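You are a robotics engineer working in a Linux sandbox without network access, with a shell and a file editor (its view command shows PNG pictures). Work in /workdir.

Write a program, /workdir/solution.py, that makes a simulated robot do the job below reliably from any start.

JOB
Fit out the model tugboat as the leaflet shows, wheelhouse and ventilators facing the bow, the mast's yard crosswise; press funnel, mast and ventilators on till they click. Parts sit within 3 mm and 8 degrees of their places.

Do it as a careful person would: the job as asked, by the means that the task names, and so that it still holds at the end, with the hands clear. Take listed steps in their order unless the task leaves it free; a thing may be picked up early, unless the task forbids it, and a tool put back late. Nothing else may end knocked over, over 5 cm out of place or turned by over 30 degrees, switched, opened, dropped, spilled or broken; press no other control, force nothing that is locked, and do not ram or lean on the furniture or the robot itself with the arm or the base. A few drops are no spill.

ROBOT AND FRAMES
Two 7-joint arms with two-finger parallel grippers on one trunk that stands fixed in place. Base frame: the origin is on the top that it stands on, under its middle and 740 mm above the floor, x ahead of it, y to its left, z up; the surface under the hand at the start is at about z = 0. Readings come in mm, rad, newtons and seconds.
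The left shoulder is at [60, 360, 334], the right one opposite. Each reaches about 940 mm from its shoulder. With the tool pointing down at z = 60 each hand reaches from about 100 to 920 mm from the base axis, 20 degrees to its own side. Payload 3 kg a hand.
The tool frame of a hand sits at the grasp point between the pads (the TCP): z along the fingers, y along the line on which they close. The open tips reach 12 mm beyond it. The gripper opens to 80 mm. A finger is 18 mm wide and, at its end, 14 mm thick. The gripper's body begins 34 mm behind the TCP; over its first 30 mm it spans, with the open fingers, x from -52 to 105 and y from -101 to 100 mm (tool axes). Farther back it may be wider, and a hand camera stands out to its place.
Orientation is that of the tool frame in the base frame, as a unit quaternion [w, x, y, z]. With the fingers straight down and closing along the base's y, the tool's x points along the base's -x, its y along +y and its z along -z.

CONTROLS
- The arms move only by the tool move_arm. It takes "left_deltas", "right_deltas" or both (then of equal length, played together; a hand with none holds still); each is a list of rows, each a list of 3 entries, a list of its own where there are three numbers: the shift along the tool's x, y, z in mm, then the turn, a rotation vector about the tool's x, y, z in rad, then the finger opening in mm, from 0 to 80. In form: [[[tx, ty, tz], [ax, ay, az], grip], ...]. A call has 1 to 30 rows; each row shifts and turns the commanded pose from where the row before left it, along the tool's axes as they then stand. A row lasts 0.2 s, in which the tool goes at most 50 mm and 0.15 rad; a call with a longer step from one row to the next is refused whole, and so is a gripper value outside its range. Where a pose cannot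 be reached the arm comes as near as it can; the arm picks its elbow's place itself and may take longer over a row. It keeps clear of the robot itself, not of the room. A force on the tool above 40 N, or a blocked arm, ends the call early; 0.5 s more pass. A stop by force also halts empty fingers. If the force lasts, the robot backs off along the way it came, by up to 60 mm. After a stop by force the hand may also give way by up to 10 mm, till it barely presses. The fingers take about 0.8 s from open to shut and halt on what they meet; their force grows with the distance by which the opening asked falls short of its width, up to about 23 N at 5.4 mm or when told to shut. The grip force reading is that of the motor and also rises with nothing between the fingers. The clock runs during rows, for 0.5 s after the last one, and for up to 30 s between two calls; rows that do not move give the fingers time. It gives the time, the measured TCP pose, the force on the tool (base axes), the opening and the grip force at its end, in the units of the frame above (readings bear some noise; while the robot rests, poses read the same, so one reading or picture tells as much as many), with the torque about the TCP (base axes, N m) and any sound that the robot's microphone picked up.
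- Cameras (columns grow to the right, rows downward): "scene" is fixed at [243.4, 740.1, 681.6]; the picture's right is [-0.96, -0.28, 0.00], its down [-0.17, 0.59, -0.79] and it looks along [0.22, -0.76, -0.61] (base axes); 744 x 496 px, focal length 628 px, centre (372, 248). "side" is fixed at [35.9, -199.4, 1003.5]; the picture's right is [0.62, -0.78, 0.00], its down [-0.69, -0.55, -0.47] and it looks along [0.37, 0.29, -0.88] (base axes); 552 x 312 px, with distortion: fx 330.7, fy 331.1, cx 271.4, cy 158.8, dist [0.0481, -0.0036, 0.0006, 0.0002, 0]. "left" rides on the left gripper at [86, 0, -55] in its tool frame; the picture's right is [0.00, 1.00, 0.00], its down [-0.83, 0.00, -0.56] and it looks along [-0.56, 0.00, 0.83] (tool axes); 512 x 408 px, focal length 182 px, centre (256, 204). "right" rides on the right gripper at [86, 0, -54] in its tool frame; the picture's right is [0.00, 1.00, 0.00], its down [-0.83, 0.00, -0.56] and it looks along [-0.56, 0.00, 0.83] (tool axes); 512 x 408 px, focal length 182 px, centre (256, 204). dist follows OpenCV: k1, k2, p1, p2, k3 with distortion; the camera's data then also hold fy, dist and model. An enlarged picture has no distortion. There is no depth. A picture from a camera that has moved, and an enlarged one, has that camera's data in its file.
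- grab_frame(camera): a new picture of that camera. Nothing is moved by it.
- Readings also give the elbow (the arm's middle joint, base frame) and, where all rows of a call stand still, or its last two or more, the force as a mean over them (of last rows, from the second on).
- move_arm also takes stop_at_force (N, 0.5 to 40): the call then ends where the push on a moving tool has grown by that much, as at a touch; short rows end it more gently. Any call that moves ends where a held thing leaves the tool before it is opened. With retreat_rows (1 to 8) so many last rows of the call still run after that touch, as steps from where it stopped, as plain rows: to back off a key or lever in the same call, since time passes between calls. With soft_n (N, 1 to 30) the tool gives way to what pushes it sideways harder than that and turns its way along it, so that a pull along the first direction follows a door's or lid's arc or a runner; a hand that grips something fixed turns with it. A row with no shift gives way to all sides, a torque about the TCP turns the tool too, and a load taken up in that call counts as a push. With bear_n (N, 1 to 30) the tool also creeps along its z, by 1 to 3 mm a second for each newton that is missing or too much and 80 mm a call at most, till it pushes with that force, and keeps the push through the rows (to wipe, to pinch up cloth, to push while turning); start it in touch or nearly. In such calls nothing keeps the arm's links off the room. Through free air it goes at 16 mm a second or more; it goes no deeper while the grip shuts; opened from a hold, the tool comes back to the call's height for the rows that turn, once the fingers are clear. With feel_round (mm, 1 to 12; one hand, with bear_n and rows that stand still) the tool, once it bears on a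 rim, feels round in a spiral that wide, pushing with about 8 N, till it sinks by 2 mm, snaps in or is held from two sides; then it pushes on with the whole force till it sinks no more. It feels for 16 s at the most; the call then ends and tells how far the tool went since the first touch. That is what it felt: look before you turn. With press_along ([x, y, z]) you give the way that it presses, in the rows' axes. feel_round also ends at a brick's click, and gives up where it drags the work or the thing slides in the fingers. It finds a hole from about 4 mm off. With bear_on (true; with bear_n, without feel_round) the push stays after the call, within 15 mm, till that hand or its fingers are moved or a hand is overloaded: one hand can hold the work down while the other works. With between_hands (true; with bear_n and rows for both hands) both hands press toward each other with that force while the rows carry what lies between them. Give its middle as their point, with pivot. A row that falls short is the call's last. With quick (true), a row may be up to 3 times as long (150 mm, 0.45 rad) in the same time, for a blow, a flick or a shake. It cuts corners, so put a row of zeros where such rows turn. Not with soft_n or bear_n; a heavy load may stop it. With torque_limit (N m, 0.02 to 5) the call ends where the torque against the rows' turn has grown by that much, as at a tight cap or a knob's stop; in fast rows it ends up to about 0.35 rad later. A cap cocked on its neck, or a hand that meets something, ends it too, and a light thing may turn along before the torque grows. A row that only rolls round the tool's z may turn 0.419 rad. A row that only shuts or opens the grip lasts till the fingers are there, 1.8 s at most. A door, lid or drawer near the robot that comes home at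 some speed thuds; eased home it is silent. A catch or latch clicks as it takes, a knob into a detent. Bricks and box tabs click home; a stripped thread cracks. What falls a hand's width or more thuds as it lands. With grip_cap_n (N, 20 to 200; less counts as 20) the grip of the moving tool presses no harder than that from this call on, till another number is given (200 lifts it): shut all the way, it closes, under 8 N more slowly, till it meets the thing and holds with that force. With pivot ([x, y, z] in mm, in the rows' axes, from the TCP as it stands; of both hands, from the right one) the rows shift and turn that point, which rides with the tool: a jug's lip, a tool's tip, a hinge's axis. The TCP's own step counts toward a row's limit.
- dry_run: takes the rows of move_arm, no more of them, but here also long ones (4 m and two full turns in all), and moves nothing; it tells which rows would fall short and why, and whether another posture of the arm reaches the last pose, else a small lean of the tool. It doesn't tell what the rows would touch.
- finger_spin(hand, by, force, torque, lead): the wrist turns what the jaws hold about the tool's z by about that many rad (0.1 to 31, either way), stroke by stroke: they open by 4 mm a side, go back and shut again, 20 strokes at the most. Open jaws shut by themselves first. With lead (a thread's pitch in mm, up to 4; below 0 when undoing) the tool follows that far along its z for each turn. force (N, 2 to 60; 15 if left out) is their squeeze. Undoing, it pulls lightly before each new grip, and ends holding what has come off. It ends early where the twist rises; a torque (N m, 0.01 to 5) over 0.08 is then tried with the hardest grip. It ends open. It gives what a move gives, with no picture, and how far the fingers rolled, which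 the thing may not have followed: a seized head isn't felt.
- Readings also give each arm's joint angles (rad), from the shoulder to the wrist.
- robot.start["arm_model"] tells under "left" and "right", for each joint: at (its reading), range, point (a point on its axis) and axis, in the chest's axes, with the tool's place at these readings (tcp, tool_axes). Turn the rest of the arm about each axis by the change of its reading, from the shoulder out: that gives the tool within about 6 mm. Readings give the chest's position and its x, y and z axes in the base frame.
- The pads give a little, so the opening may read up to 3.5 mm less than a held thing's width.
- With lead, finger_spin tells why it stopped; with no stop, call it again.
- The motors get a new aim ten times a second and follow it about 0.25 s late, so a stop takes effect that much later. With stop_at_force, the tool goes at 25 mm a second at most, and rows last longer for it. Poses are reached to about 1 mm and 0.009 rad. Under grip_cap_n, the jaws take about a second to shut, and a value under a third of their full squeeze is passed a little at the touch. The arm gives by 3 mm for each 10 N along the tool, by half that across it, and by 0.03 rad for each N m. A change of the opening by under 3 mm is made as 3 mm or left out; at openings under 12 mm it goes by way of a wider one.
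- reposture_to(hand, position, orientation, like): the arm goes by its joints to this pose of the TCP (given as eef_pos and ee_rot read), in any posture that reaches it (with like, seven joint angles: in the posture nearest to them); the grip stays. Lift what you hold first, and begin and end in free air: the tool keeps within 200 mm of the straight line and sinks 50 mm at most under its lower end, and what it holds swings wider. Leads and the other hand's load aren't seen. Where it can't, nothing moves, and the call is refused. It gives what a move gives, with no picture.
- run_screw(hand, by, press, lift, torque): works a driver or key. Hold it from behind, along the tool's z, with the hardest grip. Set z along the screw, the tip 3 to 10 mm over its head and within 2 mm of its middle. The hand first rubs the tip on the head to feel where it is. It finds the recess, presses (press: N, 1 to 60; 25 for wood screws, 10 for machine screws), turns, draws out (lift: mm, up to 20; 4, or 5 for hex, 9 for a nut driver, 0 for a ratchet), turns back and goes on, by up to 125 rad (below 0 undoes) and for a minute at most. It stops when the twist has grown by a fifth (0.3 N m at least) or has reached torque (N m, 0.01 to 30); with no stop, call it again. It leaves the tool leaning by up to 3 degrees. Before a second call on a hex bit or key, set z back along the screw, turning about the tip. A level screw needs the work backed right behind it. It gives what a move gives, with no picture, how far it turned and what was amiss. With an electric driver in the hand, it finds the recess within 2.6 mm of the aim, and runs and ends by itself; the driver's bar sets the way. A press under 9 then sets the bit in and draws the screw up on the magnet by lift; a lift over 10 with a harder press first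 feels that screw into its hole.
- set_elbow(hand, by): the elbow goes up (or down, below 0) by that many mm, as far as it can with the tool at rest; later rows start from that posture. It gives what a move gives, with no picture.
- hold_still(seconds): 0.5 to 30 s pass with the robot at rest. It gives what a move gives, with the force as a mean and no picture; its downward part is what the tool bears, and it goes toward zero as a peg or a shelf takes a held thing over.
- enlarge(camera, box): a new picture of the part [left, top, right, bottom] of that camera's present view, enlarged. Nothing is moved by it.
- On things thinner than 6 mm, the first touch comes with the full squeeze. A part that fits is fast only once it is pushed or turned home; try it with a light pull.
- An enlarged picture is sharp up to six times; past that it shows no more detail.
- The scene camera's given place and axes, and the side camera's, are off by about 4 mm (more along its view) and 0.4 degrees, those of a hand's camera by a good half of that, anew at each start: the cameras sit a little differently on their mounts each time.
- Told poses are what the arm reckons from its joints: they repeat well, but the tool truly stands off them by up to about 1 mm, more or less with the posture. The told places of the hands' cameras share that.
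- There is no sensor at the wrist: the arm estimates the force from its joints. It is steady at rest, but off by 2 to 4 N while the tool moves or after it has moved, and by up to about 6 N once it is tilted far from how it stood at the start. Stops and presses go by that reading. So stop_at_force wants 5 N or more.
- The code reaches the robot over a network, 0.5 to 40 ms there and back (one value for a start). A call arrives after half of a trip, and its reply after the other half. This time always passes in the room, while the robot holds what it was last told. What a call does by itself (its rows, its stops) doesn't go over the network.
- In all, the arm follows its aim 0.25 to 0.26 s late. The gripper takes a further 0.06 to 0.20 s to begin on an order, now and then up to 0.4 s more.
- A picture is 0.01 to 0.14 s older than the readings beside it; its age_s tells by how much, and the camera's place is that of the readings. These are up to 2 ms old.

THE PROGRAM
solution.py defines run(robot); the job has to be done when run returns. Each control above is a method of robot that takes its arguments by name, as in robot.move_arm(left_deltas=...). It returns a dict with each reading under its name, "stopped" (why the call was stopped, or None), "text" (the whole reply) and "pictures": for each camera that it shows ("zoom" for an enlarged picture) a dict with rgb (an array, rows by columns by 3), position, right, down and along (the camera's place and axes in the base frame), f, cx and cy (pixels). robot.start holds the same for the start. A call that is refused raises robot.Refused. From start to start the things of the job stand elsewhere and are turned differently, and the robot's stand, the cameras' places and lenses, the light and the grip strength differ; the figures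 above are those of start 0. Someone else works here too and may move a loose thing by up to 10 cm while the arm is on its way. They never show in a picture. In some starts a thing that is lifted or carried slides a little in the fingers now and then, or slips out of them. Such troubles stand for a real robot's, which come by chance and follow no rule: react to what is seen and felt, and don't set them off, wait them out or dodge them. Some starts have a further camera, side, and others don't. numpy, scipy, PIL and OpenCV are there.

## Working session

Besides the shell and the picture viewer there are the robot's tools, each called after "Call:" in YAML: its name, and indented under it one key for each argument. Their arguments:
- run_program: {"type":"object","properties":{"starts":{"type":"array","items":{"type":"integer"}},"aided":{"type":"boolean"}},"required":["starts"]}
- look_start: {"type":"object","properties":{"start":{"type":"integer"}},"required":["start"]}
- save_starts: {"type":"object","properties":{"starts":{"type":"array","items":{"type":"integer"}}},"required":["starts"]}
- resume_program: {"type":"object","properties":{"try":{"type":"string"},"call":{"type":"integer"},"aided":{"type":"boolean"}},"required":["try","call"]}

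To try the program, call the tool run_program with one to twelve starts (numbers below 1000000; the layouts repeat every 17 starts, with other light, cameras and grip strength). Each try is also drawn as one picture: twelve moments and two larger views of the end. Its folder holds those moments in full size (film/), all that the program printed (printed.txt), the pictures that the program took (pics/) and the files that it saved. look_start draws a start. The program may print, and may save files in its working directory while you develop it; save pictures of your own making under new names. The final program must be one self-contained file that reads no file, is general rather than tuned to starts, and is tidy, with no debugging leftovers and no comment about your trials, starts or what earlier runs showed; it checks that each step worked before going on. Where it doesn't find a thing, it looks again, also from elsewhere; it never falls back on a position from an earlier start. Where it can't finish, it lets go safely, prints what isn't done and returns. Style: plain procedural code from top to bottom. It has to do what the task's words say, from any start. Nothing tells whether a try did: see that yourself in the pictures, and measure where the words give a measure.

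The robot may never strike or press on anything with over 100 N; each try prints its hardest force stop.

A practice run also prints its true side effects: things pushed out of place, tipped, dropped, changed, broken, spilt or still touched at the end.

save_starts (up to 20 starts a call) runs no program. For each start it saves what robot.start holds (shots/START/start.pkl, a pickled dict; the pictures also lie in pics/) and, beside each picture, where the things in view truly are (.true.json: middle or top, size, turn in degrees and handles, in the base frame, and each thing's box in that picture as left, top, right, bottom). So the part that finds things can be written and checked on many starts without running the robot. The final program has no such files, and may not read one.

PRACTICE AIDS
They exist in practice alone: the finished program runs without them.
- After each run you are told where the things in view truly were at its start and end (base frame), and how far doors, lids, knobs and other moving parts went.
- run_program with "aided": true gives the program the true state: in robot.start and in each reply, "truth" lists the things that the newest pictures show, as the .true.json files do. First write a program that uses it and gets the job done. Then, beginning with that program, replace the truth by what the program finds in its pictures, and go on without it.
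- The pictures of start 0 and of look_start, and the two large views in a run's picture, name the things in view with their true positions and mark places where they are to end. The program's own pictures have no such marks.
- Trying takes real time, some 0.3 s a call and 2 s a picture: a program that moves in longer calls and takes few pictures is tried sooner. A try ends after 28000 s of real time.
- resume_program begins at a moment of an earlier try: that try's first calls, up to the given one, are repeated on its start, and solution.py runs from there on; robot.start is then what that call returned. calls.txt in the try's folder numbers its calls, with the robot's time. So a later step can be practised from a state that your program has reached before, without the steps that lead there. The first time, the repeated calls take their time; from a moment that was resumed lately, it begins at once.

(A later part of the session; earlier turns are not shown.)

```bash
cd /workdir; cat src/00_head.py src/05_dev.py src/10_solid.py src/20_models.py src/25_room.py
```

```text
"""Fits out the model tugboat in the order of its leaflet.

Lengths are in mm, angles in degrees unless they are joint angles. A pose is a 4x4 matrix.
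The frame of the hull and of every part has x toward the bow, y to port and z up, with the
origin in the middle of the deck or of the part's underside.
"""
from functools import lru_cache
from itertools import islice

import cv2
import numpy as np
from scipy.spatial import ConvexHull, cKDTree
from scipy.spatial.transform import Rotation


# ---------------------------------------------------------------- poses

X, Y, Z = np.eye(3)


def unit(v):
    v = np.asarray(v, float)
    return v / np.maximum(np.linalg.norm(v, axis=-1, keepdims=True), 1e-9)


def frame(rot, place):
    pose = np.eye(4)
    pose[:3, :3], pose[:3, 3] = rot, place
    return pose


def shift(x, y, z):
    return frame(np.eye(3), (x, y, z))


def turn(axis, degrees):
    return frame(Rotation.from_rotvec(unit(axis) * np.radians(degrees)).as_matrix(), (0, 0, 0))


def inverse(pose):
    return frame(pose[:3, :3].T, -pose[:3, :3].T @ pose[:3, 3])


def carry(pose, points):
    return np.asarray(points, float) @ pose[:3, :3].T + pose[:3, 3]


def rotvec(rot):
    return Rotation.from_matrix(rot).as_rotvec()


def angle_between(a, b):
    return np.degrees(np.arccos(np.clip(unit(a) @ unit(b), -1, 1)))


def swing(a, b):
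    """The shortest turn that takes direction a to direction b."""
    axis = np.cross(unit(a), unit(b))
    return turn(axis if np.linalg.norm(axis) > 1e-6 else np.cross(a, (0.6, 0.8, 0)), angle_between(a, b))


def nudged(pose, step, about):
    """The pose shifted by step[:3] and turned by the rotation vector step[3:] about a point."""
    rot = Rotation.from_rotvec(step[3:]).as_matrix()
    return frame(rot, about - rot @ about + step[:3]) @ pose


import pickle, time  #DEV
np.set_printoptions(precision=2, suppress=True, linewidth=200)  #DEV
DEVLOG = dict(n=0, views=[], t0=time.time())  #DEV
def fmt(a):  #DEV
    if isinstance(a, np.ndarray) and a.shape == (4, 4): return "[%.1f %.1f %.1f|%.1f %.1f %.1f]" % (*a[:3, 3], *np.degrees(rotvec(a[:3, :3])))  #DEV
    return "%.2f" % a if isinstance(a, (float, np.floating)) else str(a)  #DEV
def note(*a):  #DEV
    with open("log.txt", "a") as f: f.write("%4.0f " % (time.time() - DEVLOG["t0"]) + " ".join(fmt(x) for x in a) + "\n")  #DEV
def sounds(): return " ".join(l for l in NOW.get("text", "").splitlines() if l.startswith("heard"))  #DEV
def keep(view, hand):  #DEV
    DEVLOG["n"] += 1; view["n"] = DEVLOG["n"]  #DEV
    d = {k: view[k] for k in ("to_camera", "eye", "f", "centre", "tool", "size")}  #DEV
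    d.update(jpg=cv2.imencode(".png", view["image"].round().astype(np.uint8))[1], hand=hand, gap=NOW[hand + "_finger_gap"], green=ARMS[hand].get("green"), places=dict(PLACES), load=dict(LOAD))  #DEV
    pickle.dump(d, open("v%03d.pkl" % view["n"], "wb"))  #DEV
def show(tag, views, items, others=()):  #DEV
    ims = []  #DEV
    for view in views:  #DEV
        im = np.ascontiguousarray(np.clip(255 * (view["image"][:, :, ::-1] / 255. * 1.15) ** 0.8, 0, 255).astype(np.uint8))  #DEV
        for shape, pose in items:  #DEV
            if pose is None: continue  #DEV
            for u, v in project(view, carry(pose, shape["edge"][visible_edges(shape, pose, view, list(others))]))[0]:  #DEV
                cv2.circle(im, (int(u * 16), int(v * 16)), 14, (255, 0, 255), -1, cv2.LINE_AA, 4)  #DEV
        ims.append(im)  #DEV
    cv2.imwrite("s%03d_%s.jpg" % (views[-1]["n"], tag.replace(" ", "")), np.hstack(ims))  #DEV
def calllog(arguments):  #DEV
    hand = arguments.get("hand") or ("left" if "left_deltas" in arguments else "right")  #DEV
    extra = {k: v for k, v in arguments.items() if not k.endswith("deltas") and k not in ("press_along", "like", "orientation", "position", "hand")}  #DEV
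    note("!" if NOW["stopped"] or sounds() else "~", "rep" if "like" in arguments else "mov", hand[0], "t%.1f" % NOW["time"], tool_pose(hand), "F", np.array(NOW[hand + "_wrist_force"]), "g", NOW[hand + "_finger_gap"], extra or "", (NOW["stopped"] or "").replace("stopped in ", "")[:95], sounds())  #DEV
# ---------------------------------------------------------------- solids made of convex pieces

def box(paint, xs, ys, zs, bevel=0):
    corners = np.array([(x, y, z) for x in xs for y in ys for z in zs], float)
    inward = bevel * np.sign(corners.mean(0) - corners)
    return paint, np.concatenate([corners + inward * (1 - axis) for axis in np.eye(3)]) if bevel else corners


def lathe(paint, profile, pose=np.eye(4), sides=20):
    """A piece that is round about z; the profile lists (z, radius)."""
    around = np.arange(sides) * 2 * np.pi / sides
    return paint, carry(pose, [(r * np.cos(a), r * np.sin(a), z) for z, r in profile for a in around])


def peg(paint, place, radius, height=8):
    return lathe(paint, [(0, radius), (height - 1.8, radius), (height, radius - 1.2)], shift(*place), 16)


def solid(pieces):
    """The bounding planes of all pieces in one array, and where each piece begins in it."""
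    planes = [np.unique(ConvexHull(points).equations.round(4), axis=0) for _, points in pieces]
    corners = np.concatenate([points for _, points in pieces])
    middle = (corners.min(0) + corners.max(0)) / 2
    return dict(planes=np.concatenate(planes), first=np.cumsum([0] + [len(p) for p in planes[:-1]]),
                corners=corners, middle=middle, radius=np.linalg.norm(corners - middle, axis=1).max())


def distances(body, points):
    """How far each point lies outside each piece; below 0 inside."""
    return np.maximum.reduceat(points @ body["planes"][:, :3].T + body["planes"][:, 3], body["first"], axis=1)


def hidden(body, eye, points, margin):
    """Whether the body, grown by the margin, stands between the eye and each point."""
    normals, rays = body["planes"][:, :3], points - eye
    slope = rays @ normals.T
    cut = (margin - normals @ eye - body["planes"][:, 3]) / np.where(np.abs(slope) < 1e-9, 1e-9, slope)
    enter = np.maximum.reduceat(np.where(slope < 0, cut, 0), body["first"], axis=1)
    leave = np.minimum.reduceat(np.where(slope < 0, 9, cut), body["first"], axis=1)
    return ((enter < leave) & (enter < 1 - 0.4 / np.linalg.norm(rays, axis=1, keepdims=True))).any(1)


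def edge_points(a, b, spacing):
    count = max(1, round(np.linalg.norm(b - a) / spacing))
    return a + np.outer((np.arange(count) + 0.5) / count, b - a), np.linalg.norm(b - a) / count


def model(pieces, spacing):
    """A solid with points along its edges and over its skin, for matching it to pictures."""
    body, edges, skin = solid(pieces), [], []
    dice = np.random.default_rng(0)
    for index, (paint, points) in enumerate(pieces):
        hull = ConvexHull(points)
        normals = hull.equations[:, :3]
        for face, corners in enumerate(hull.simplices):
            for k, other in enumerate(hull.neighbors[face]):
                if other > face and normals[face] @ normals[other] < 0.9995:
                    a, b = points[np.delete(corners, k)]
                    spots, length = edge_points(a, b, spacing)
                    edges += [(*p, *unit(b - a), *normals[face], *normals[other], length, index) for p in spots]
            a, b, c = points[corners]
            count = int(np.linalg.norm(np.cross(b - a, c - a)) / 2 / spacing ** 2 + dice.random())
            skin += [(*(w @ (a, b, c)), *normals[face], PAINTS.index(paint)) for w in dice.dirichlet((1, 1, 1), count)]
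    edges, skin = dice.permutation(edges), dice.permutation(skin)
    edges = edges[distances(body, edges[:, :3]).min(1) > -0.04]
    skin = skin[distances(body, skin[:, :3] + 0.05 * skin[:, 3:6]).min(1) > 0]
    paint = skin[:, 6].astype(int)
    skin = skin[np.argsort(dice.random(len(skin)) * np.bincount(paint)[paint] ** 0.5)]  # rare paints come early
    same_paint = np.array([[a == b and i != j for j, (b, _) in enumerate(pieces)] for i, (a, _) in enumerate(pieces)])
    joint = ((distances(body, edges[:, :3]) < 0.04) & same_paint[edges[:, 13].astype(int)]).any(1)
    crease = ((edges[:, 6:9] * edges[:, 9:12]).sum(1) < 0.6) & ~joint
    return dict(body, edge=edges[:, :3], along=edges[:, 3:6], side_a=edges[:, 6:9], side_b=edges[:, 9:12],
                length=edges[:, 12], crease=crease, joint=joint, skin=skin[:, :3], normal=skin[:, 3:6],
                paint=skin[:, 6].astype(int), dots=np.r_[edges[:60 + len(edges) // 5, :3], skin[:len(skin) // 8, :3]])


# ---------------------------------------------------------------- the kit and the gripper

# Each paint as log(red/green), log(blue/green) and log(brightness), taken against the green board.
TINTS = dict(white=(0.355, 0.11, 0.72), cream=(0.38, 0.02, 0.65), slate=(0.25, 0.125, 0.4), steel=(0.38, 0.1, 0.45),
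             glass=(0.1, 0.13, -0.8), black=(0.35, 0.13, -0.6), yellow=(0.58, -0.56, 0.3), brass=(0.58, -0.75, 0),
             red=(1.35, -0.03, -0.3), orange=(0.97, -0.7, -0.1), brown=(0.67, -0.28, -0.5), rope=(0.485, -0.21, 0.15),
             green=(-0.03, -0.13, -0.5), deck=(0.59, -0.27, 0.23), board=(0, 0, 0))
PAINTS = list(TINTS)
ALONG_X, ALONG_Y = turn(Y, 90), turn(X, -90)
SIDES = (1, -1)
DECK_HEIGHT, BOARD_HEIGHT = 76, 9


def outline(stations):
    """A closed boat-shaped outline from (place along, half breadth) pairs."""
    half = np.array(stations, float)
    return np.r_[half, half[-2:0:-1] * (1, -1)]


def layer(points, scale, z):
    return np.c_[points * scale, np.full(len(points), z)]


def board_pieces():
    dowels = [lathe("deck", [(0, 3.5), (9, 3.5)], shift(x, y, BOARD_HEIGHT), 6) for x, y in ((85, 227), (85, -225), (15, 229))]
    return [box("board", (-140, 140), (-275, 275), (0, BOARD_HEIGHT))] + dowels


def hull_pieces():
    rim = outline([(-161, 0), (-157, 13.95), (-145.1, 26.5), (-125.9, 36.5), (-100.5, 43.35), (-69.9, 47.05),
                   (-35.8, 48.4), (0, 48.5), (35.8, 47.55), (69.9, 43), (100.4, 34.35), (125.8, 23),
                   (145.3, 11.3), (161.1, 0)])
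    pieces = [("deck", np.r_[layer(rim, 1, 0), layer(rim, 0.962, -16)])]
    for k in range(len(rim)):
        span = rim[[k - 1, k]]
        pieces.append(("deck", np.concatenate([layer(span, s, z) for s in (1, (0.974, 0.945)) for z in (0, 8)])))
    pieces += [peg("steel", (x, 9 * s, 0), 2.5) for x in (-122, -80) for s in SIDES]
    return pieces + [peg("steel", (-38, 0, 0), 4.5), peg("steel", (58, 0, 0), 3), peg("steel", (106, 0, 0), 3, 9)]


def deckhouse_pieces():
    pieces = [box("white", (-65, 65), (-26, 26), (0, 25.9), 1.5), box("slate", (-62.5, 62.5), (-23.5, 23.5), (25, 26)),
              box("brown", (3, 15), (-26.2, 26.2), (2, 22)), peg("white", (-8, 0, 26), 5, 9)]
    pieces += [peg("white", (x, y * s, 26), 2.5) for x, y in ((43, 10), (-49, 15)) for s in SIDES]
    return pieces + [lathe("glass", [(-26.3, 3.7), (26.3, 3.7)], shift(x, 0, 16) @ ALONG_Y, 12)
                     for x in (-50, -32, -14, 32, 50)]


def wheelhouse_pieces():
    pieces = [box("brown", (-16.9, 16.9), (-19.9, 19.9), (0, 36)), box("white", (-18.5, 18.5), (-21.5, 21.5), (36, 38.5)),
              lathe("brass", [(5.7, 2), (7.7, 4), (13.7, 4)], shift(0, 0, 45) @ ALONG_X, 12)]
    pieces += [box("glass", (x, x + 10), (-20.2, 20.2), (20, 32)) for x in (-9, 4)]
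    return pieces + [box("glass", (16, 17.2), (y - 4.8, y + 4.8), (20, 32)) for y in (-11.5, 0, 11.5)]


def winch_pieces():
    return [box("green", (-10.9, 10.9), (-16.9, 16.9), (0, 10.6)),
            lathe("rope", [(-12.9, 7.9), (12.9, 7.9)], shift(0, 0, 20.6) @ ALONG_Y),
            *[box("green", (-8.9, 8.9), (13.1 * s, 17 * s), (9.6, 29.7), 1.2) for s in SIDES]]


def lifeboat_pieces():
    plan = outline([(-30, 0), (-27.7, 5.9), (-21.2, 10), (-11.5, 11.8), (0, 12), (11.5, 11.1), (21.2, 7.3),
                    (27.7, 2.45), (30.1, 0)])[:, ::-1]
    return [box("brown", (-7.9, 7.9), (-16, 16), (0, 10.6)),
            ("orange", np.r_[layer(plan, (0.33, 0.73), 9.8), layer(plan, (0.7, 0.9), 13.7), layer(plan, 1, 24)]),
            ("cream", np.r_[layer(plan, 1, 24), layer(plan, (0.6, 0.87), 27)])]


def funnel_pieces():
    bands = (("yellow", 0, 55, 14), ("red", 44, 52, 14.1), ("black", 55, 68, 14.05), ("black", -0.1, 1, 5.3))
    return [lathe(paint, [(low, radius), (high, radius)], sides=32) for paint, low, high, radius in bands]


def vent_pieces():
    head = shift(0, 0, 29) @ ALONG_X
    return [lathe("white", [(0, 6.55), (9.7, 6.55), (11.6, 6.05)]), lathe("white", [(11.6, 6.05), (26, 6.05)]),
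            lathe("white", [(-6.7, 2.1), (-4.2, 6), (1.9, 8.65), (8, 9.05)], head),
            lathe("red", [(7, 7.5), (8.1, 7.5)], head), lathe("black", [(-0.1, 2.8), (1, 2.8)])]


def mast_pieces():
    return [lathe("brown", [(0, 7.5), (10.3, 7.5), (14, 6.25)]), lathe("brown", [(14, 6.25), (34, 6.2), (38, 3.55)]),
            lathe("brown", [(38, 3.55), (104, 2.5)]), lathe("white", [(104, 3), (120, 2.5)]),
            lathe("brown", [(-24, 1.5), (24, 1.5)], shift(0, 0, 96) @ ALONG_Y, 12), lathe("black", [(-0.1, 3.3), (1, 3.3)])]


def finger_pieces(gap):
    side = [(s * x, z) for s in SIDES for x, z in ((8.6, -5), (8.6, 9.9), (6.4, 12))]
    finger = [("black", [(x, y, z) for x, z in side for y in (0, 9.3)]),
              ("white", [(x, y, z) for x, z in side for y in (9.3, 14.2)]),
              ("steel", [(s * x, y, z) for s in SIDES
                         for x, y, z in ((8.6, 8, -5), (8.6, 14.2, -5), (10.4, 17.2, -22), (10.4, 25.4, -22))])]
    return [(paint, (np.array(points) + (0, gap / 2, 0)) * (1, s, 1)) for s in SIDES for paint, points in finger]


def hand_pieces(gap):
    """Fingers, palm, the box and the camera on it, and the wrist, in the tool frame."""
    stalk = [(x, y, z + dz) for x, z in ((20, -112), (90, -68)) for y in (-6, 6) for dz in (-8, 8)]
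    return finger_pieces(gap) + [box("steel", (-10.5, 10.5), (s * (gap / 2 + 11), s * (gap / 2 + 25.4)), (-36, -22))
                                 for s in SIDES] + [
        box("white", (-19, 19), (-102, 102), (-125, -34)), box("black", (-52, -19), (-18, 18), (-80, -45)),
        box("black", (82, 106), (-14, 14), (-78, -52)), ("black", np.array(stalk, float)),
        lathe("white", [(-290, 52), (-135, 58), (-100, 42)], sides=8)]


SHAPES = dict(hull=model(hull_pieces(), 3), deckhouse=model(deckhouse_pieces(), 2), wheelhouse=model(wheelhouse_pieces(), 1.5),
              winch=model(winch_pieces(), 1.2), lifeboat=model(lifeboat_pieces(), 1.2), funnel=model(funnel_pieces(), 1.5),
              vent=model(vent_pieces(), 1), mast=model(mast_pieces(), 1.2))


# ---------------------------------------------------------------- the room

BOARD_HALF = np.array([140, 275])
GROUND = solid([box("", (-900, 900), (-900, 900), (-100, 0))] + board_pieces())
PLACES = {}  # poses of the board, the hull and the parts, as last seen
FITTED = []  # the parts that sit on the boat


def kind_of(name):
    return name.split()[0]


def things(*without):
    """The hull and the parts whose places are known, as (shape, pose) pairs."""
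    return [(SHAPES[kind_of(name)], pose) for name, pose in PLACES.items() if name not in ("board", *without)]


def move_boat(name, pose):
    """Notes a new pose of one piece of the boat, and with it of all the others."""
    change = pose @ inverse(PLACES[name])
    PLACES.update({piece: change @ PLACES[piece] for piece in ["hull"] + FITTED})


def room(more=()):
    """What has to be kept clear of besides the parts. Till the hull is found, only a middle height is trusted."""
    pole = [(x + dx, y, z) for x, z in ((0, 100), (-190, 700)) for dx in (-32, 32) for y in (-32, 32)]
    pieces = [lathe("", [(0, 56), (60, 56)], sides=8), box("", (-130, 70), (-34, 34), (50, 108)), ("", np.array(pole, float)),
              box("", (-900, 1200), (-1200, 1200), (-500, 0)), box("", (-900, -350), (-1200, 1200), (0, 1200)), *more]
    pieces += [lathe("", [(0, 100), (60, 80), (400, 75)], shift(45, 360 * s, 0), 8) for s in SIDES]
    if "hull" not in PLACES:
        return solid(pieces + [box("", (0, 1200), (-1200, 1200), (0, 268)), box("", (398, 1200), (-1200, 1200), (695, 1200)),
                               box("", (-900, 1200), (-1200, -570), (0, 1200))])
    leaflet = [(x, y, z) for x, z in ((168, 0), (345, 275), (400, 275), (400, 0)) for y in (-285, 285)]
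    walls = [box("", (380, 900), (-900, 900), (0, 1200)), box("", (-900, 900), (-900, -630), (0, 1200))]
    shelf = box("", (143, 900), (-900, 900), (695, 1200))
    pieces += [(paint, carry(PLACES["board"], points)) for paint, points in [("", leaflet), *walls, shelf, *board_pieces()]]
    return solid(pieces + [("", carry(PLACES["hull"], box("", (-120, 120), (-38, 38), (-DECK_HEIGHT, -16))[1]))])


def scene(*without):
    """The room, and dots all over the things in it."""
    return room(), np.concatenate([np.zeros((1, 3))] + [carry(pose, shape["dots"]) for shape, pose in things(*without)])


def clearance(body, pose, surroundings, enough=30):
    """How far a body in a pose stays off its surroundings, up to what is enough."""
    walls, dots = surroundings
    points = carry(pose, body["dots"])
    gap = min(enough, distances(walls, np.r_[points, carry(pose, body["corners"])]).min())
    dots = dots[((dots > points.min(0) - gap - 10) & (dots < points.max(0) + gap + 10)).all(1)]
    return min(gap, distances(body, carry(inverse(pose), dots)).min()) if gap > 0 and len(dots) else gap


@lru_cache(None)
def hand_body(gap, sweep=0):
    """The hand with that opening, drawn out backward by sweep to cover its way in or out."""
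    return model([(paint, np.unique(np.r_[points, points - sweep * Z], axis=0)) for paint, points in hand_pieces(gap)], 7)
```

```bash
cd /workdir; cat src/30_fit.py src/40_find.py
```

```text
# ---------------------------------------------------------------- fitting a model to pictures

def project(view, points):
    """Pixel positions and depths of points."""
    local = carry(view["to_camera"], points)
    depth = np.maximum(local[..., 2], 1)
    return local[..., :2] * (view["f"] / depth)[..., None] + view["centre"], depth


def sample(image, spots):
    spots = spots.astype(np.float32)
    flat = spots.reshape(-1, spots.shape[-2], 2)
    values = cv2.remap(image, flat, None, cv2.INTER_LINEAR, borderMode=cv2.BORDER_REPLICATE)
    return values.reshape(spots.shape[:-1] + image.shape[2:])


def in_sight(shape, pose, view, points, others):
    """Whether points of a shape, given in its own frame, show in the picture."""
    world = carry(pose, points)
    spots, depth = project(view, world)
    seen = (depth > 20) & (spots > 3).all(1) & (spots < view["size"] - 4).all(1)
    seen[seen] = ~hidden(shape, carry(inverse(pose), view["eye"]), points[seen], -0.03)
    for body, place in others + view["hands"]:
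        back = inverse(place)
        seen[seen] = ~hidden(body, carry(back, view["eye"]), carry(back, world[seen]), 0.6)
    return seen


def facing_edges(shape, eye):
    """The edge points that lie on the outline or on a crease turned to the eye."""
    rays = eye - shape["edge"]
    a, b = (rays * shape["side_a"]).sum(1) > 0, (rays * shape["side_b"]).sum(1) > 0
    return np.flatnonzero(((a != b) & ~shape["joint"]) | (a & b & shape["crease"]))


def visible_edges(shape, pose, view, others):
    chosen = facing_edges(shape, carry(inverse(pose), view["eye"]))[:700]
    return chosen[in_sight(shape, pose, view, shape["edge"][chosen], others)]


def across_edges(view, points, along):
    """For edge points: pixel position, pixel direction across the edge, and mm per pixel."""
    spots, depth = project(view, points)
    ahead = unit(project(view, points + 0.1 * along)[0] - spots)
    return spots, ahead[..., ::-1] * (1, -1), depth / view["f"]


def find_edges(view, spots, across, reach):
    """Looks across each edge point for the nearest clear edge: its offset in pixels and its clearness."""
    steps = np.arange(-int(reach) - 2, int(reach) + 3)
    line = spots[:, None] + steps[:, None] * across[:, None]
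    beside = 1.5 * across[:, None, ::-1] * (1, -1)
    profile = sum(sample(view["image"], line + k * beside) for k in (-1, 0, 1)) / 3
    slope = np.linalg.norm(profile[:, 2:] - profile[:, :-2], axis=2) / (profile.mean((1, 2))[:, None] + 60)
    before, here, after = slope[:, :-2], slope[:, 1:-1], slope[:, 2:]
    clear = here ** 2 / (here ** 2 + 0.05 ** 2) * (here >= before) * (here > after)
    best = (clear * np.exp(-(steps[2:-2] / reach) ** 2)).argmax(1)
    at = np.arange(len(best)), best
    between = 0.5 * (after[at] - before[at]) / np.maximum(2 * here[at] - before[at] - after[at], 1e-6)
    return steps[2:-2][best] + np.clip(between, -0.5, 0.5), clear[at]


def leeway(mm, degrees, axes=np.eye(4)):
    """How far a pose may be off along and about three axes, as six motions."""
    return np.r_[np.ones(3) * mm, np.ones(3) * np.radians(degrees)][:, None] * np.kron(np.eye(2), axes[:3, :3].T)


def fit(shape, pose, views, others, reaches, freedom, play):
    """Moves a shape till its edges lie on those of the pictures.

    reaches are the search widths in mm, freedom is the leeway of the given pose, and play is how
    far one picture may be off against another. Returns the pose and the share of the visible
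    edges that the pictures bear out.
    """
    free, count = len(freedom), len(views)
    prior = np.diag(np.r_[np.ones(free), np.full(2 * count, play ** -2.0)])
    moved, share = np.zeros(free + 2 * count), 0.0
    for reach in reaches:
        chosen = [visible_edges(shape, pose, view, list(others)) for view in views]
        for _ in range(3):
            middle, rows = carry(pose, shape["middle"]), []
            for k, (view, pick) in enumerate(zip(views, chosen)):
                if len(pick) < 8:
                    continue
                points = carry(pose, shape["edge"][pick])
                spots, across, scale = across_edges(view, points, shape["along"][pick] @ pose[:3, :3].T)
                own = slice(free + 2 * k, free + 2 * k + 2)
                offset, clear = find_edges(view, spots + moved[own] / scale[:, None], across,
                                           max(2.5, reach / scale.mean()))
                slant = -(across * (spots - view["centre"])).sum(1) / view["f"]
                push = np.c_[across, slant] @ view["to_camera"][:3, :3]
                slopes = np.zeros((len(pick), len(moved)))
                slopes[:, :free] = np.c_[push, np.cross(points - middle, push)] @ freedom.T
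                slopes[:, own] = across
                rows.append(np.c_[slopes, offset * scale, clear, shape["length"][pick], scale])
            if not rows:
                return pose, 0.0
            rows = np.concatenate(rows)
            slopes, (error, clear, length, scale) = rows[:, :-4], rows[:, -4:].T
            spread, step = np.maximum(reach / 4, 0.7 * scale), np.zeros(len(moved))
            for _ in range(4):
                weight = clear * length / 3 / (spread ** 2 + (error - slopes @ step) ** 2)
                step = np.linalg.solve(slopes.T * weight @ slopes + prior, slopes.T @ (weight * error) - prior @ moved)
            moved += step
            pose = nudged(pose, step[:free] @ freedom, middle)
            near = np.exp(-((error - slopes @ step) / np.maximum(0.45, 1.2 * scale)) ** 2)
            share = (near * clear) @ length / length.sum()
    return pose, share


def refit(shape, pose, views, others, freedom, shifts):
    """The best of the fits that begin at a pose shifted by each of the shifts."""
    rough = [fit(shape, shift(*offset) @ pose, views, others, (4, 3, 2), freedom, 0.2) for offset in shifts]
    return fit(shape, max(rough, key=lambda result: result[1])[0], views, others, (1.5, 1, 0.6), freedom, 0.2)


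# ---------------------------------------------------------------- finding parts in pictures

def bulk(kind):
    """The point of a part round which most of it lies."""
    return np.median(SHAPES[kind]["skin"], 0) * (1, 1, 0.75)


def resting(kind, down):
    """The pose in which a part lies on the plane z = 0, its bulk over the origin, with that side down."""
    shape = SHAPES[kind]
    faces = ConvexHull(shape["corners"] - shape["middle"]).equations
    face = faces[(faces[:, :3] @ unit(down) / -faces[:, 3]).argmax()]
    pose = shift(0, 0, -face[3]) @ swing(face[:3], -Z) @ shift(*-shape["middle"])
    return shift(*-carry(pose, bulk(kind))[:2], 0) @ pose


ALL_SIDES = (-Z, X, -X, Y, -Y, Z)
RESTS = {kind: [resting(kind, down) for down in downs] for kind, downs in dict(
    deckhouse=ALL_SIDES, wheelhouse=ALL_SIDES, winch=(-Z, X, Y, Z), lifeboat=(-Z, X, -X, Z), funnel=(-Z, X, Z),
    vent=(X, -X, Y, -Y, Y - X, -Y - X, -Z), mast=(X,)).items()}
LIES = dict(RESTS, mast=[RESTS["mast"][0] @ turn(Y, slope) for slope in (0, -4.5, -9, 4.5)])  # a mast may bridge the board's edge

# The paints that give a part away and the size of their patches, for the plainest parts first.
SIGNS = dict(deckhouse=dict(slate=18, white=14), funnel=dict(yellow=9), wheelhouse=dict(brass=2, brown=8, white=12),
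             lifeboat=dict(cream=8, orange=5), winch=dict(rope=6, green=8), mast=dict(brown=5), vent=dict(white=6, red=4))


def pixels(view):
    height, width = view["image"].shape[:2]
    return np.mgrid[:height, :width][::-1].reshape(2, -1).T


def on_level(view, spots, z):
    """The points at height z that pixels show."""
    rays = np.c_[(np.reshape(spots, (-1, 2)) - view["centre"]) / view["f"], np.ones(np.size(spots) // 2)]
    rays = rays @ view["to_camera"][:3, :3]
    return view["eye"] + rays * ((z - view["eye"][2]) / np.minimum(rays[:, 2], -0.01))[:, None]


def tints(image):
    logs = np.log(image + 4)
    return np.stack([logs[..., 0] - logs[..., 1], logs[..., 2] - logs[..., 1], logs.mean(-1)], -1)


def likeness(tint, paint, shade=0.6):
    """From 0 to 1, how well tints agree with a paint's, allowing for so much shade."""
    off = tint - np.float32(paint)
    spread = 0.035 + 0.2 * np.linalg.norm(np.float32(paint)[..., :2] - np.float32(TINTS["white"][:2]), axis=-1)
    spread = spread + 0.06 * shade * np.clip(-off[..., 2] - 0.2, 0, 2)
    misfit = (off[..., 0] ** 2 + off[..., 1] ** 2) / spread ** 2 + (off[..., 2] / np.where(off[..., 2] > 0, 0.3, shade)) ** 2
    return (1 / (1 + misfit / 3) ** 2).astype(np.float32)


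def edge_maps(view, slack):
    """For eight directions, how clear an edge lies within slack pixels."""
    level = view["image"].mean(2) + 60
    gx, gy = (cv2.Sobel(view["image"], cv2.CV_32F, k, 1 - k) / 4 / level[..., None] for k in (1, 0))
    whole = (gx ** 2 + gy ** 2).sum(2) + 1e-6
    maps = []
    for angle in np.arange(8) * np.pi / 8:
        part = ((gx * np.float32(np.cos(angle)) + gy * np.float32(np.sin(angle))) ** 2).sum(2)
        clear = part / (part + 0.05 ** 2) * (part / whole) ** 3
        maps.append(cv2.GaussianBlur(cv2.dilate(clear, np.ones((slack, slack))), (0, 0), slack / 2))
    return np.array(maps)


def look_up(maps, layers, spots, slides):
    """The mean of the maps' values at the spots, for each slide of all spots together."""
    height, width = maps.shape[1:]
    columns = np.clip(spots[:, :1].round().astype(int) + slides[:, 0], 0, width - 1)
    rows = np.clip(spots[:, 1:].round().astype(int) + slides[:, 1], 0, height - 1)
    return maps.ravel()[(layers[:, None] * height + rows) * width + columns].mean(0)


def facing_skin(shape, pose, view, count):
    rays = unit(carry(inverse(pose), view["eye"]) - shape["skin"][:5 * count])
    chosen = np.flatnonzero((rays * shape["normal"][:5 * count]).sum(1) > np.linspace(0.2, 0.9, 5 * count))
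    return chosen[in_sight(shape, pose, view, shape["skin"][chosen], [])]


def guesses(kind, view, place, spread):
    """Tries every resting pose and heading of a part near a place; returns (score, pose) pairs, best first."""
    shape, found = SHAPES[kind], []
    centre, depth = project(view, place + (0, 0, 12))
    pixel = depth / view["f"]
    edges = edge_maps(view, max(2, round(2.5 / pixel)))
    paints = np.array([likeness(view["tint"], tint) for tint in TINTS.values()])
    steps = np.unique((np.arange(-spread, spread + 1, 1.8) / pixel).round().astype(int))
    slides = np.stack(np.meshgrid(steps, steps), -1).reshape(-1, 2)
    for rest in LIES[kind]:
        for heading in np.linspace(0, 360, 4 * round(shape["radius"] / 2.8), endpoint=False):
            pose = shift(*place) @ turn(Z, heading) @ rest
            pick = facing_edges(shape, carry(inverse(pose), view["eye"]))[:110]
            pick = pick[in_sight(shape, pose, view, shape["edge"][pick], [])]
            skin = facing_skin(shape, pose, view, 60)
            if len(pick) < 25 or len(skin) < 10:
                continue
            spots, across, _ = across_edges(view, carry(pose, shape["edge"][pick]), shape["along"][pick] @ pose[:3, :3].T)
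            score = look_up(edges, (np.arctan2(across[:, 1], across[:, 0]) * 8 / np.pi).round().astype(int) % 8, spots, slides)
            score += 0.7 * look_up(paints, shape["paint"][skin], project(view, carry(pose, shape["skin"][skin]))[0], slides)
            moved = on_level(view, centre + slides[score.argmax()], place[2] + 12)[0] - place - (0, 0, 12)
            found.append((score.max(), shift(*moved) @ pose))
    return sorted(found, key=lambda guess: -guess[0])


def agreement(kind, pose, views, others=()):
    """From 0 to 1, how well the colours in the pictures agree with a part in that pose; each paint counts alike."""
    shape, marks, counts = SHAPES[kind], np.zeros(len(PAINTS)), np.zeros(len(PAINTS))
    for view in views:
        skin = facing_skin(shape, pose, view, 120)
        skin = skin[in_sight(shape, pose, view, shape["skin"][skin], list(others))]
        if len(skin):
            seen, paint = sample(view["tint"], project(view, carry(pose, shape["skin"][skin]))[0]), shape["paint"][skin]
            np.add.at(marks, paint, likeness(seen, np.array(list(TINTS.values()))[paint], 1.3))
            np.add.at(counts, paint, 1)
    weights = counts / (counts + 12)
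    return (marks / np.maximum(counts, 1)) @ weights / (weights.sum() + 1e-6)


def room_round(view, point):
    """How far a point lies inside a picture, in mm."""
    spot, depth = project(view, point)
    return min(*spot, *(view["size"] - spot)) * depth / view["f"]


def hover_height(kind, pose, bodies):
    """How far a part is from touching anything; below 0 if it cuts into something."""
    dots = carry(pose, SHAPES[kind]["dots"])
    near = [(body, place) for body, place in bodies
            if np.linalg.norm(carry(place, body["middle"]) - dots[0]) < body["radius"] + 2 * SHAPES[kind]["radius"]]
    return min(distances(body, carry(inverse(place), dots)).min() for body, place in near)


def match(kind, pose, views, others):
    """Fits a resting part to the views, the best view first; returns a score from 0 to 1 and the pose."""
    shape, bodies, ray = SHAPES[kind], [(GROUND, PLACES["board"])] + others, unit(views[0]["eye"] - pose[:3, 3])
    for reaches in ((4, 3, 2), (2, 1.5, 1)):
        pose = shift(*-np.clip(hover_height(kind, pose, bodies), -9, 9) * ray / ray[2]) @ pose
        pose, share = fit(shape, pose, views, others, reaches, leeway(3, 12), 0.7)
    height = hover_height(kind, pose, bodies)
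    seen = min(1, shape["length"][visible_edges(shape, pose, views[0], others)].sum() / (4 * shape["radius"]))
    score = share * seen * agreement(kind, pose, views, others) ** 0.35 / (1 + (height / 12) ** 2)
    return score, shift(0, 0, -np.clip(height, -2, 2)) @ pose


def best_of(matches):
    return max(matches, key=lambda scored: scored[0], default=(0, None))


def recognise(kind, views, place, spread, others, hints=()):
    """The best match of a part that rests near a place, as (score from 0 to 1, pose)."""
    shape, starts = SHAPES[kind], list(hints)
    views = sorted((view for view in views if room_round(view, place) > 0),
                   key=lambda view: -view["f"] / project(view, place)[1] * min(1, room_round(view, place) / shape["radius"]))
    for _, start in guesses(kind, views[0], place, spread) if views else ():
        if len(starts) < 5 + len(hints) and all(gap_between(kind, start, pose) > 0.25 * shape["radius"] for pose in starts):
            starts.append(start)
    return best_of(match(kind, start, views, others) for start in starts)


def polish(kind, pose, views, others):
    """Tries a part also tipped to all sides and turned about, as it may look much the same that way."""
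    best, radius = match(kind, pose, views, others), SHAPES[kind]["radius"]
    for attempt in range(4):
        pose = best[1]
        top = carry(pose, SHAPES[kind]["middle"]) + (0, 0, 10)
        rivals = [nudged(pose, min(0.2, 8 / radius) * np.r_[0, 0, 0, np.cos(a), np.sin(a), 0], top) for a in np.arange(6) * np.pi / 3]
        rivals += [pose @ turn(Z, angle) for angle in (180, 15, -15, 45, -45)]
        if attempt:
            rivals = [shift(*np.random.normal(size=2) * 3, 0) @ rival @ turn(Z, np.random.normal() * 10) for rival in rivals]
        best = best_of([best] + [match(kind, rival, views, others) for rival in rivals])
        if best[0] > 0.5 and gap_between(kind, pose, best[1]) < 1:
            break
    return best


def gap_between(kind, a, b):
    """How far the skin of a part in one pose is from itself in another, at the most."""
    points = SHAPES[kind]["skin"][:60]
    return np.linalg.norm(carry(a, points) - carry(b, points), axis=1).max()


def floor_at(point):
    inside = np.abs(carry(inverse(PLACES["board"]), point)[..., :2]) < BOARD_HALF
    return BOARD_HEIGHT * inside.all(-1)


def chart(view):
    """Marks in a view the free ground, the part of it that is table, and what has neither's colour."""
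    size = view["image"].shape[:2]
    ground = on_level(view, pixels(view), BOARD_HEIGHT)
    outside = (np.abs(carry(inverse(PLACES["board"]), ground)[:, :2]) - BOARD_HALF).max(1).reshape(size)
    off_board, off_table = (np.linalg.norm(view["tint"][..., :2] - TINTS[paint][:2], axis=2) for paint in ("board", "white"))
    colour = np.minimum(np.where(outside < 4, off_board, 9), np.where(outside > -4, off_table, 9))
    view["free"] = (distances(room(), ground + (0, 0, 20)).min(1) > 5).reshape(size)
    view["table"] = outside > 4
    view["odd"] = np.clip(colour / 0.1 - 0.3, 0, 1).astype(np.float32)


def peaks(view, hint, size):
    pixel = (view["eye"][2] - 20) / view["f"]
    hint = cv2.GaussianBlur(hint.astype(np.float32), (0, 0), size / pixel)
    for _ in range(4):
        _, strength, _, spot = cv2.minMaxLoc(hint)
        cv2.circle(hint, spot, int(25 / pixel), 0, -1)
        yield strength, on_level(view, spot, 20)[0]


def leads(kind, views, others):
    """Places where the pictures hint at a part, the likeliest first."""
    found, places = [], []
    for view in views:
        if "odd" not in view:
            chart(view)
        free = view["free"].astype(np.uint8)
        for body, pose in others:
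            cv2.fillConvexPoly(free, cv2.convexHull(project(view, carry(pose, body["corners"]))[0].astype(np.int32)), 0)
        free = cv2.erode(free, np.ones((7, 7)))
        for paint, size in SIGNS[kind].items():
            found += peaks(view, free * view["odd"] * likeness(view["tint"], TINTS[paint]), size)
        if "white" in SIGNS[kind]:  # on the table a white part shows only by edges that run all ways
            edges = [cv2.GaussianBlur(edge * free * view["table"], (0, 0), 9 * view["f"] / view["eye"][2])
                     for edge in edge_maps(view, 1)]
            found += peaks(view, 0.35 * np.tanh(23 * np.sort(edges, 0)[:5].mean(0)), 1)
    for strength, place in sorted(found, key=lambda lead: -lead[0]):
        if strength > 0.04 and all(np.linalg.norm(place - other) > 15 for other in places):
            places.append(place)
    return [np.r_[place[:2], floor_at(place)] for place in places]


def search(kind, views, others):
    """Yields poses in which the pictures may show a loose part: clear ones at once, then the rest, best first."""
    doubtful = []
    for place in leads(kind, views, others)[:12]:
        score, pose = recognise(kind, views, place, 8 + 0.35 * SHAPES[kind]["radius"], others)
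        if score > 0.25 and all(gap_between(kind, pose, other) > 10 for _, other in doubtful):
            if score > 0.5:
                yield pose
            else:
                doubtful.append((score, pose))
    yield from (pose for _, pose in sorted(doubtful, key=lambda scored: -scored[0]))
```

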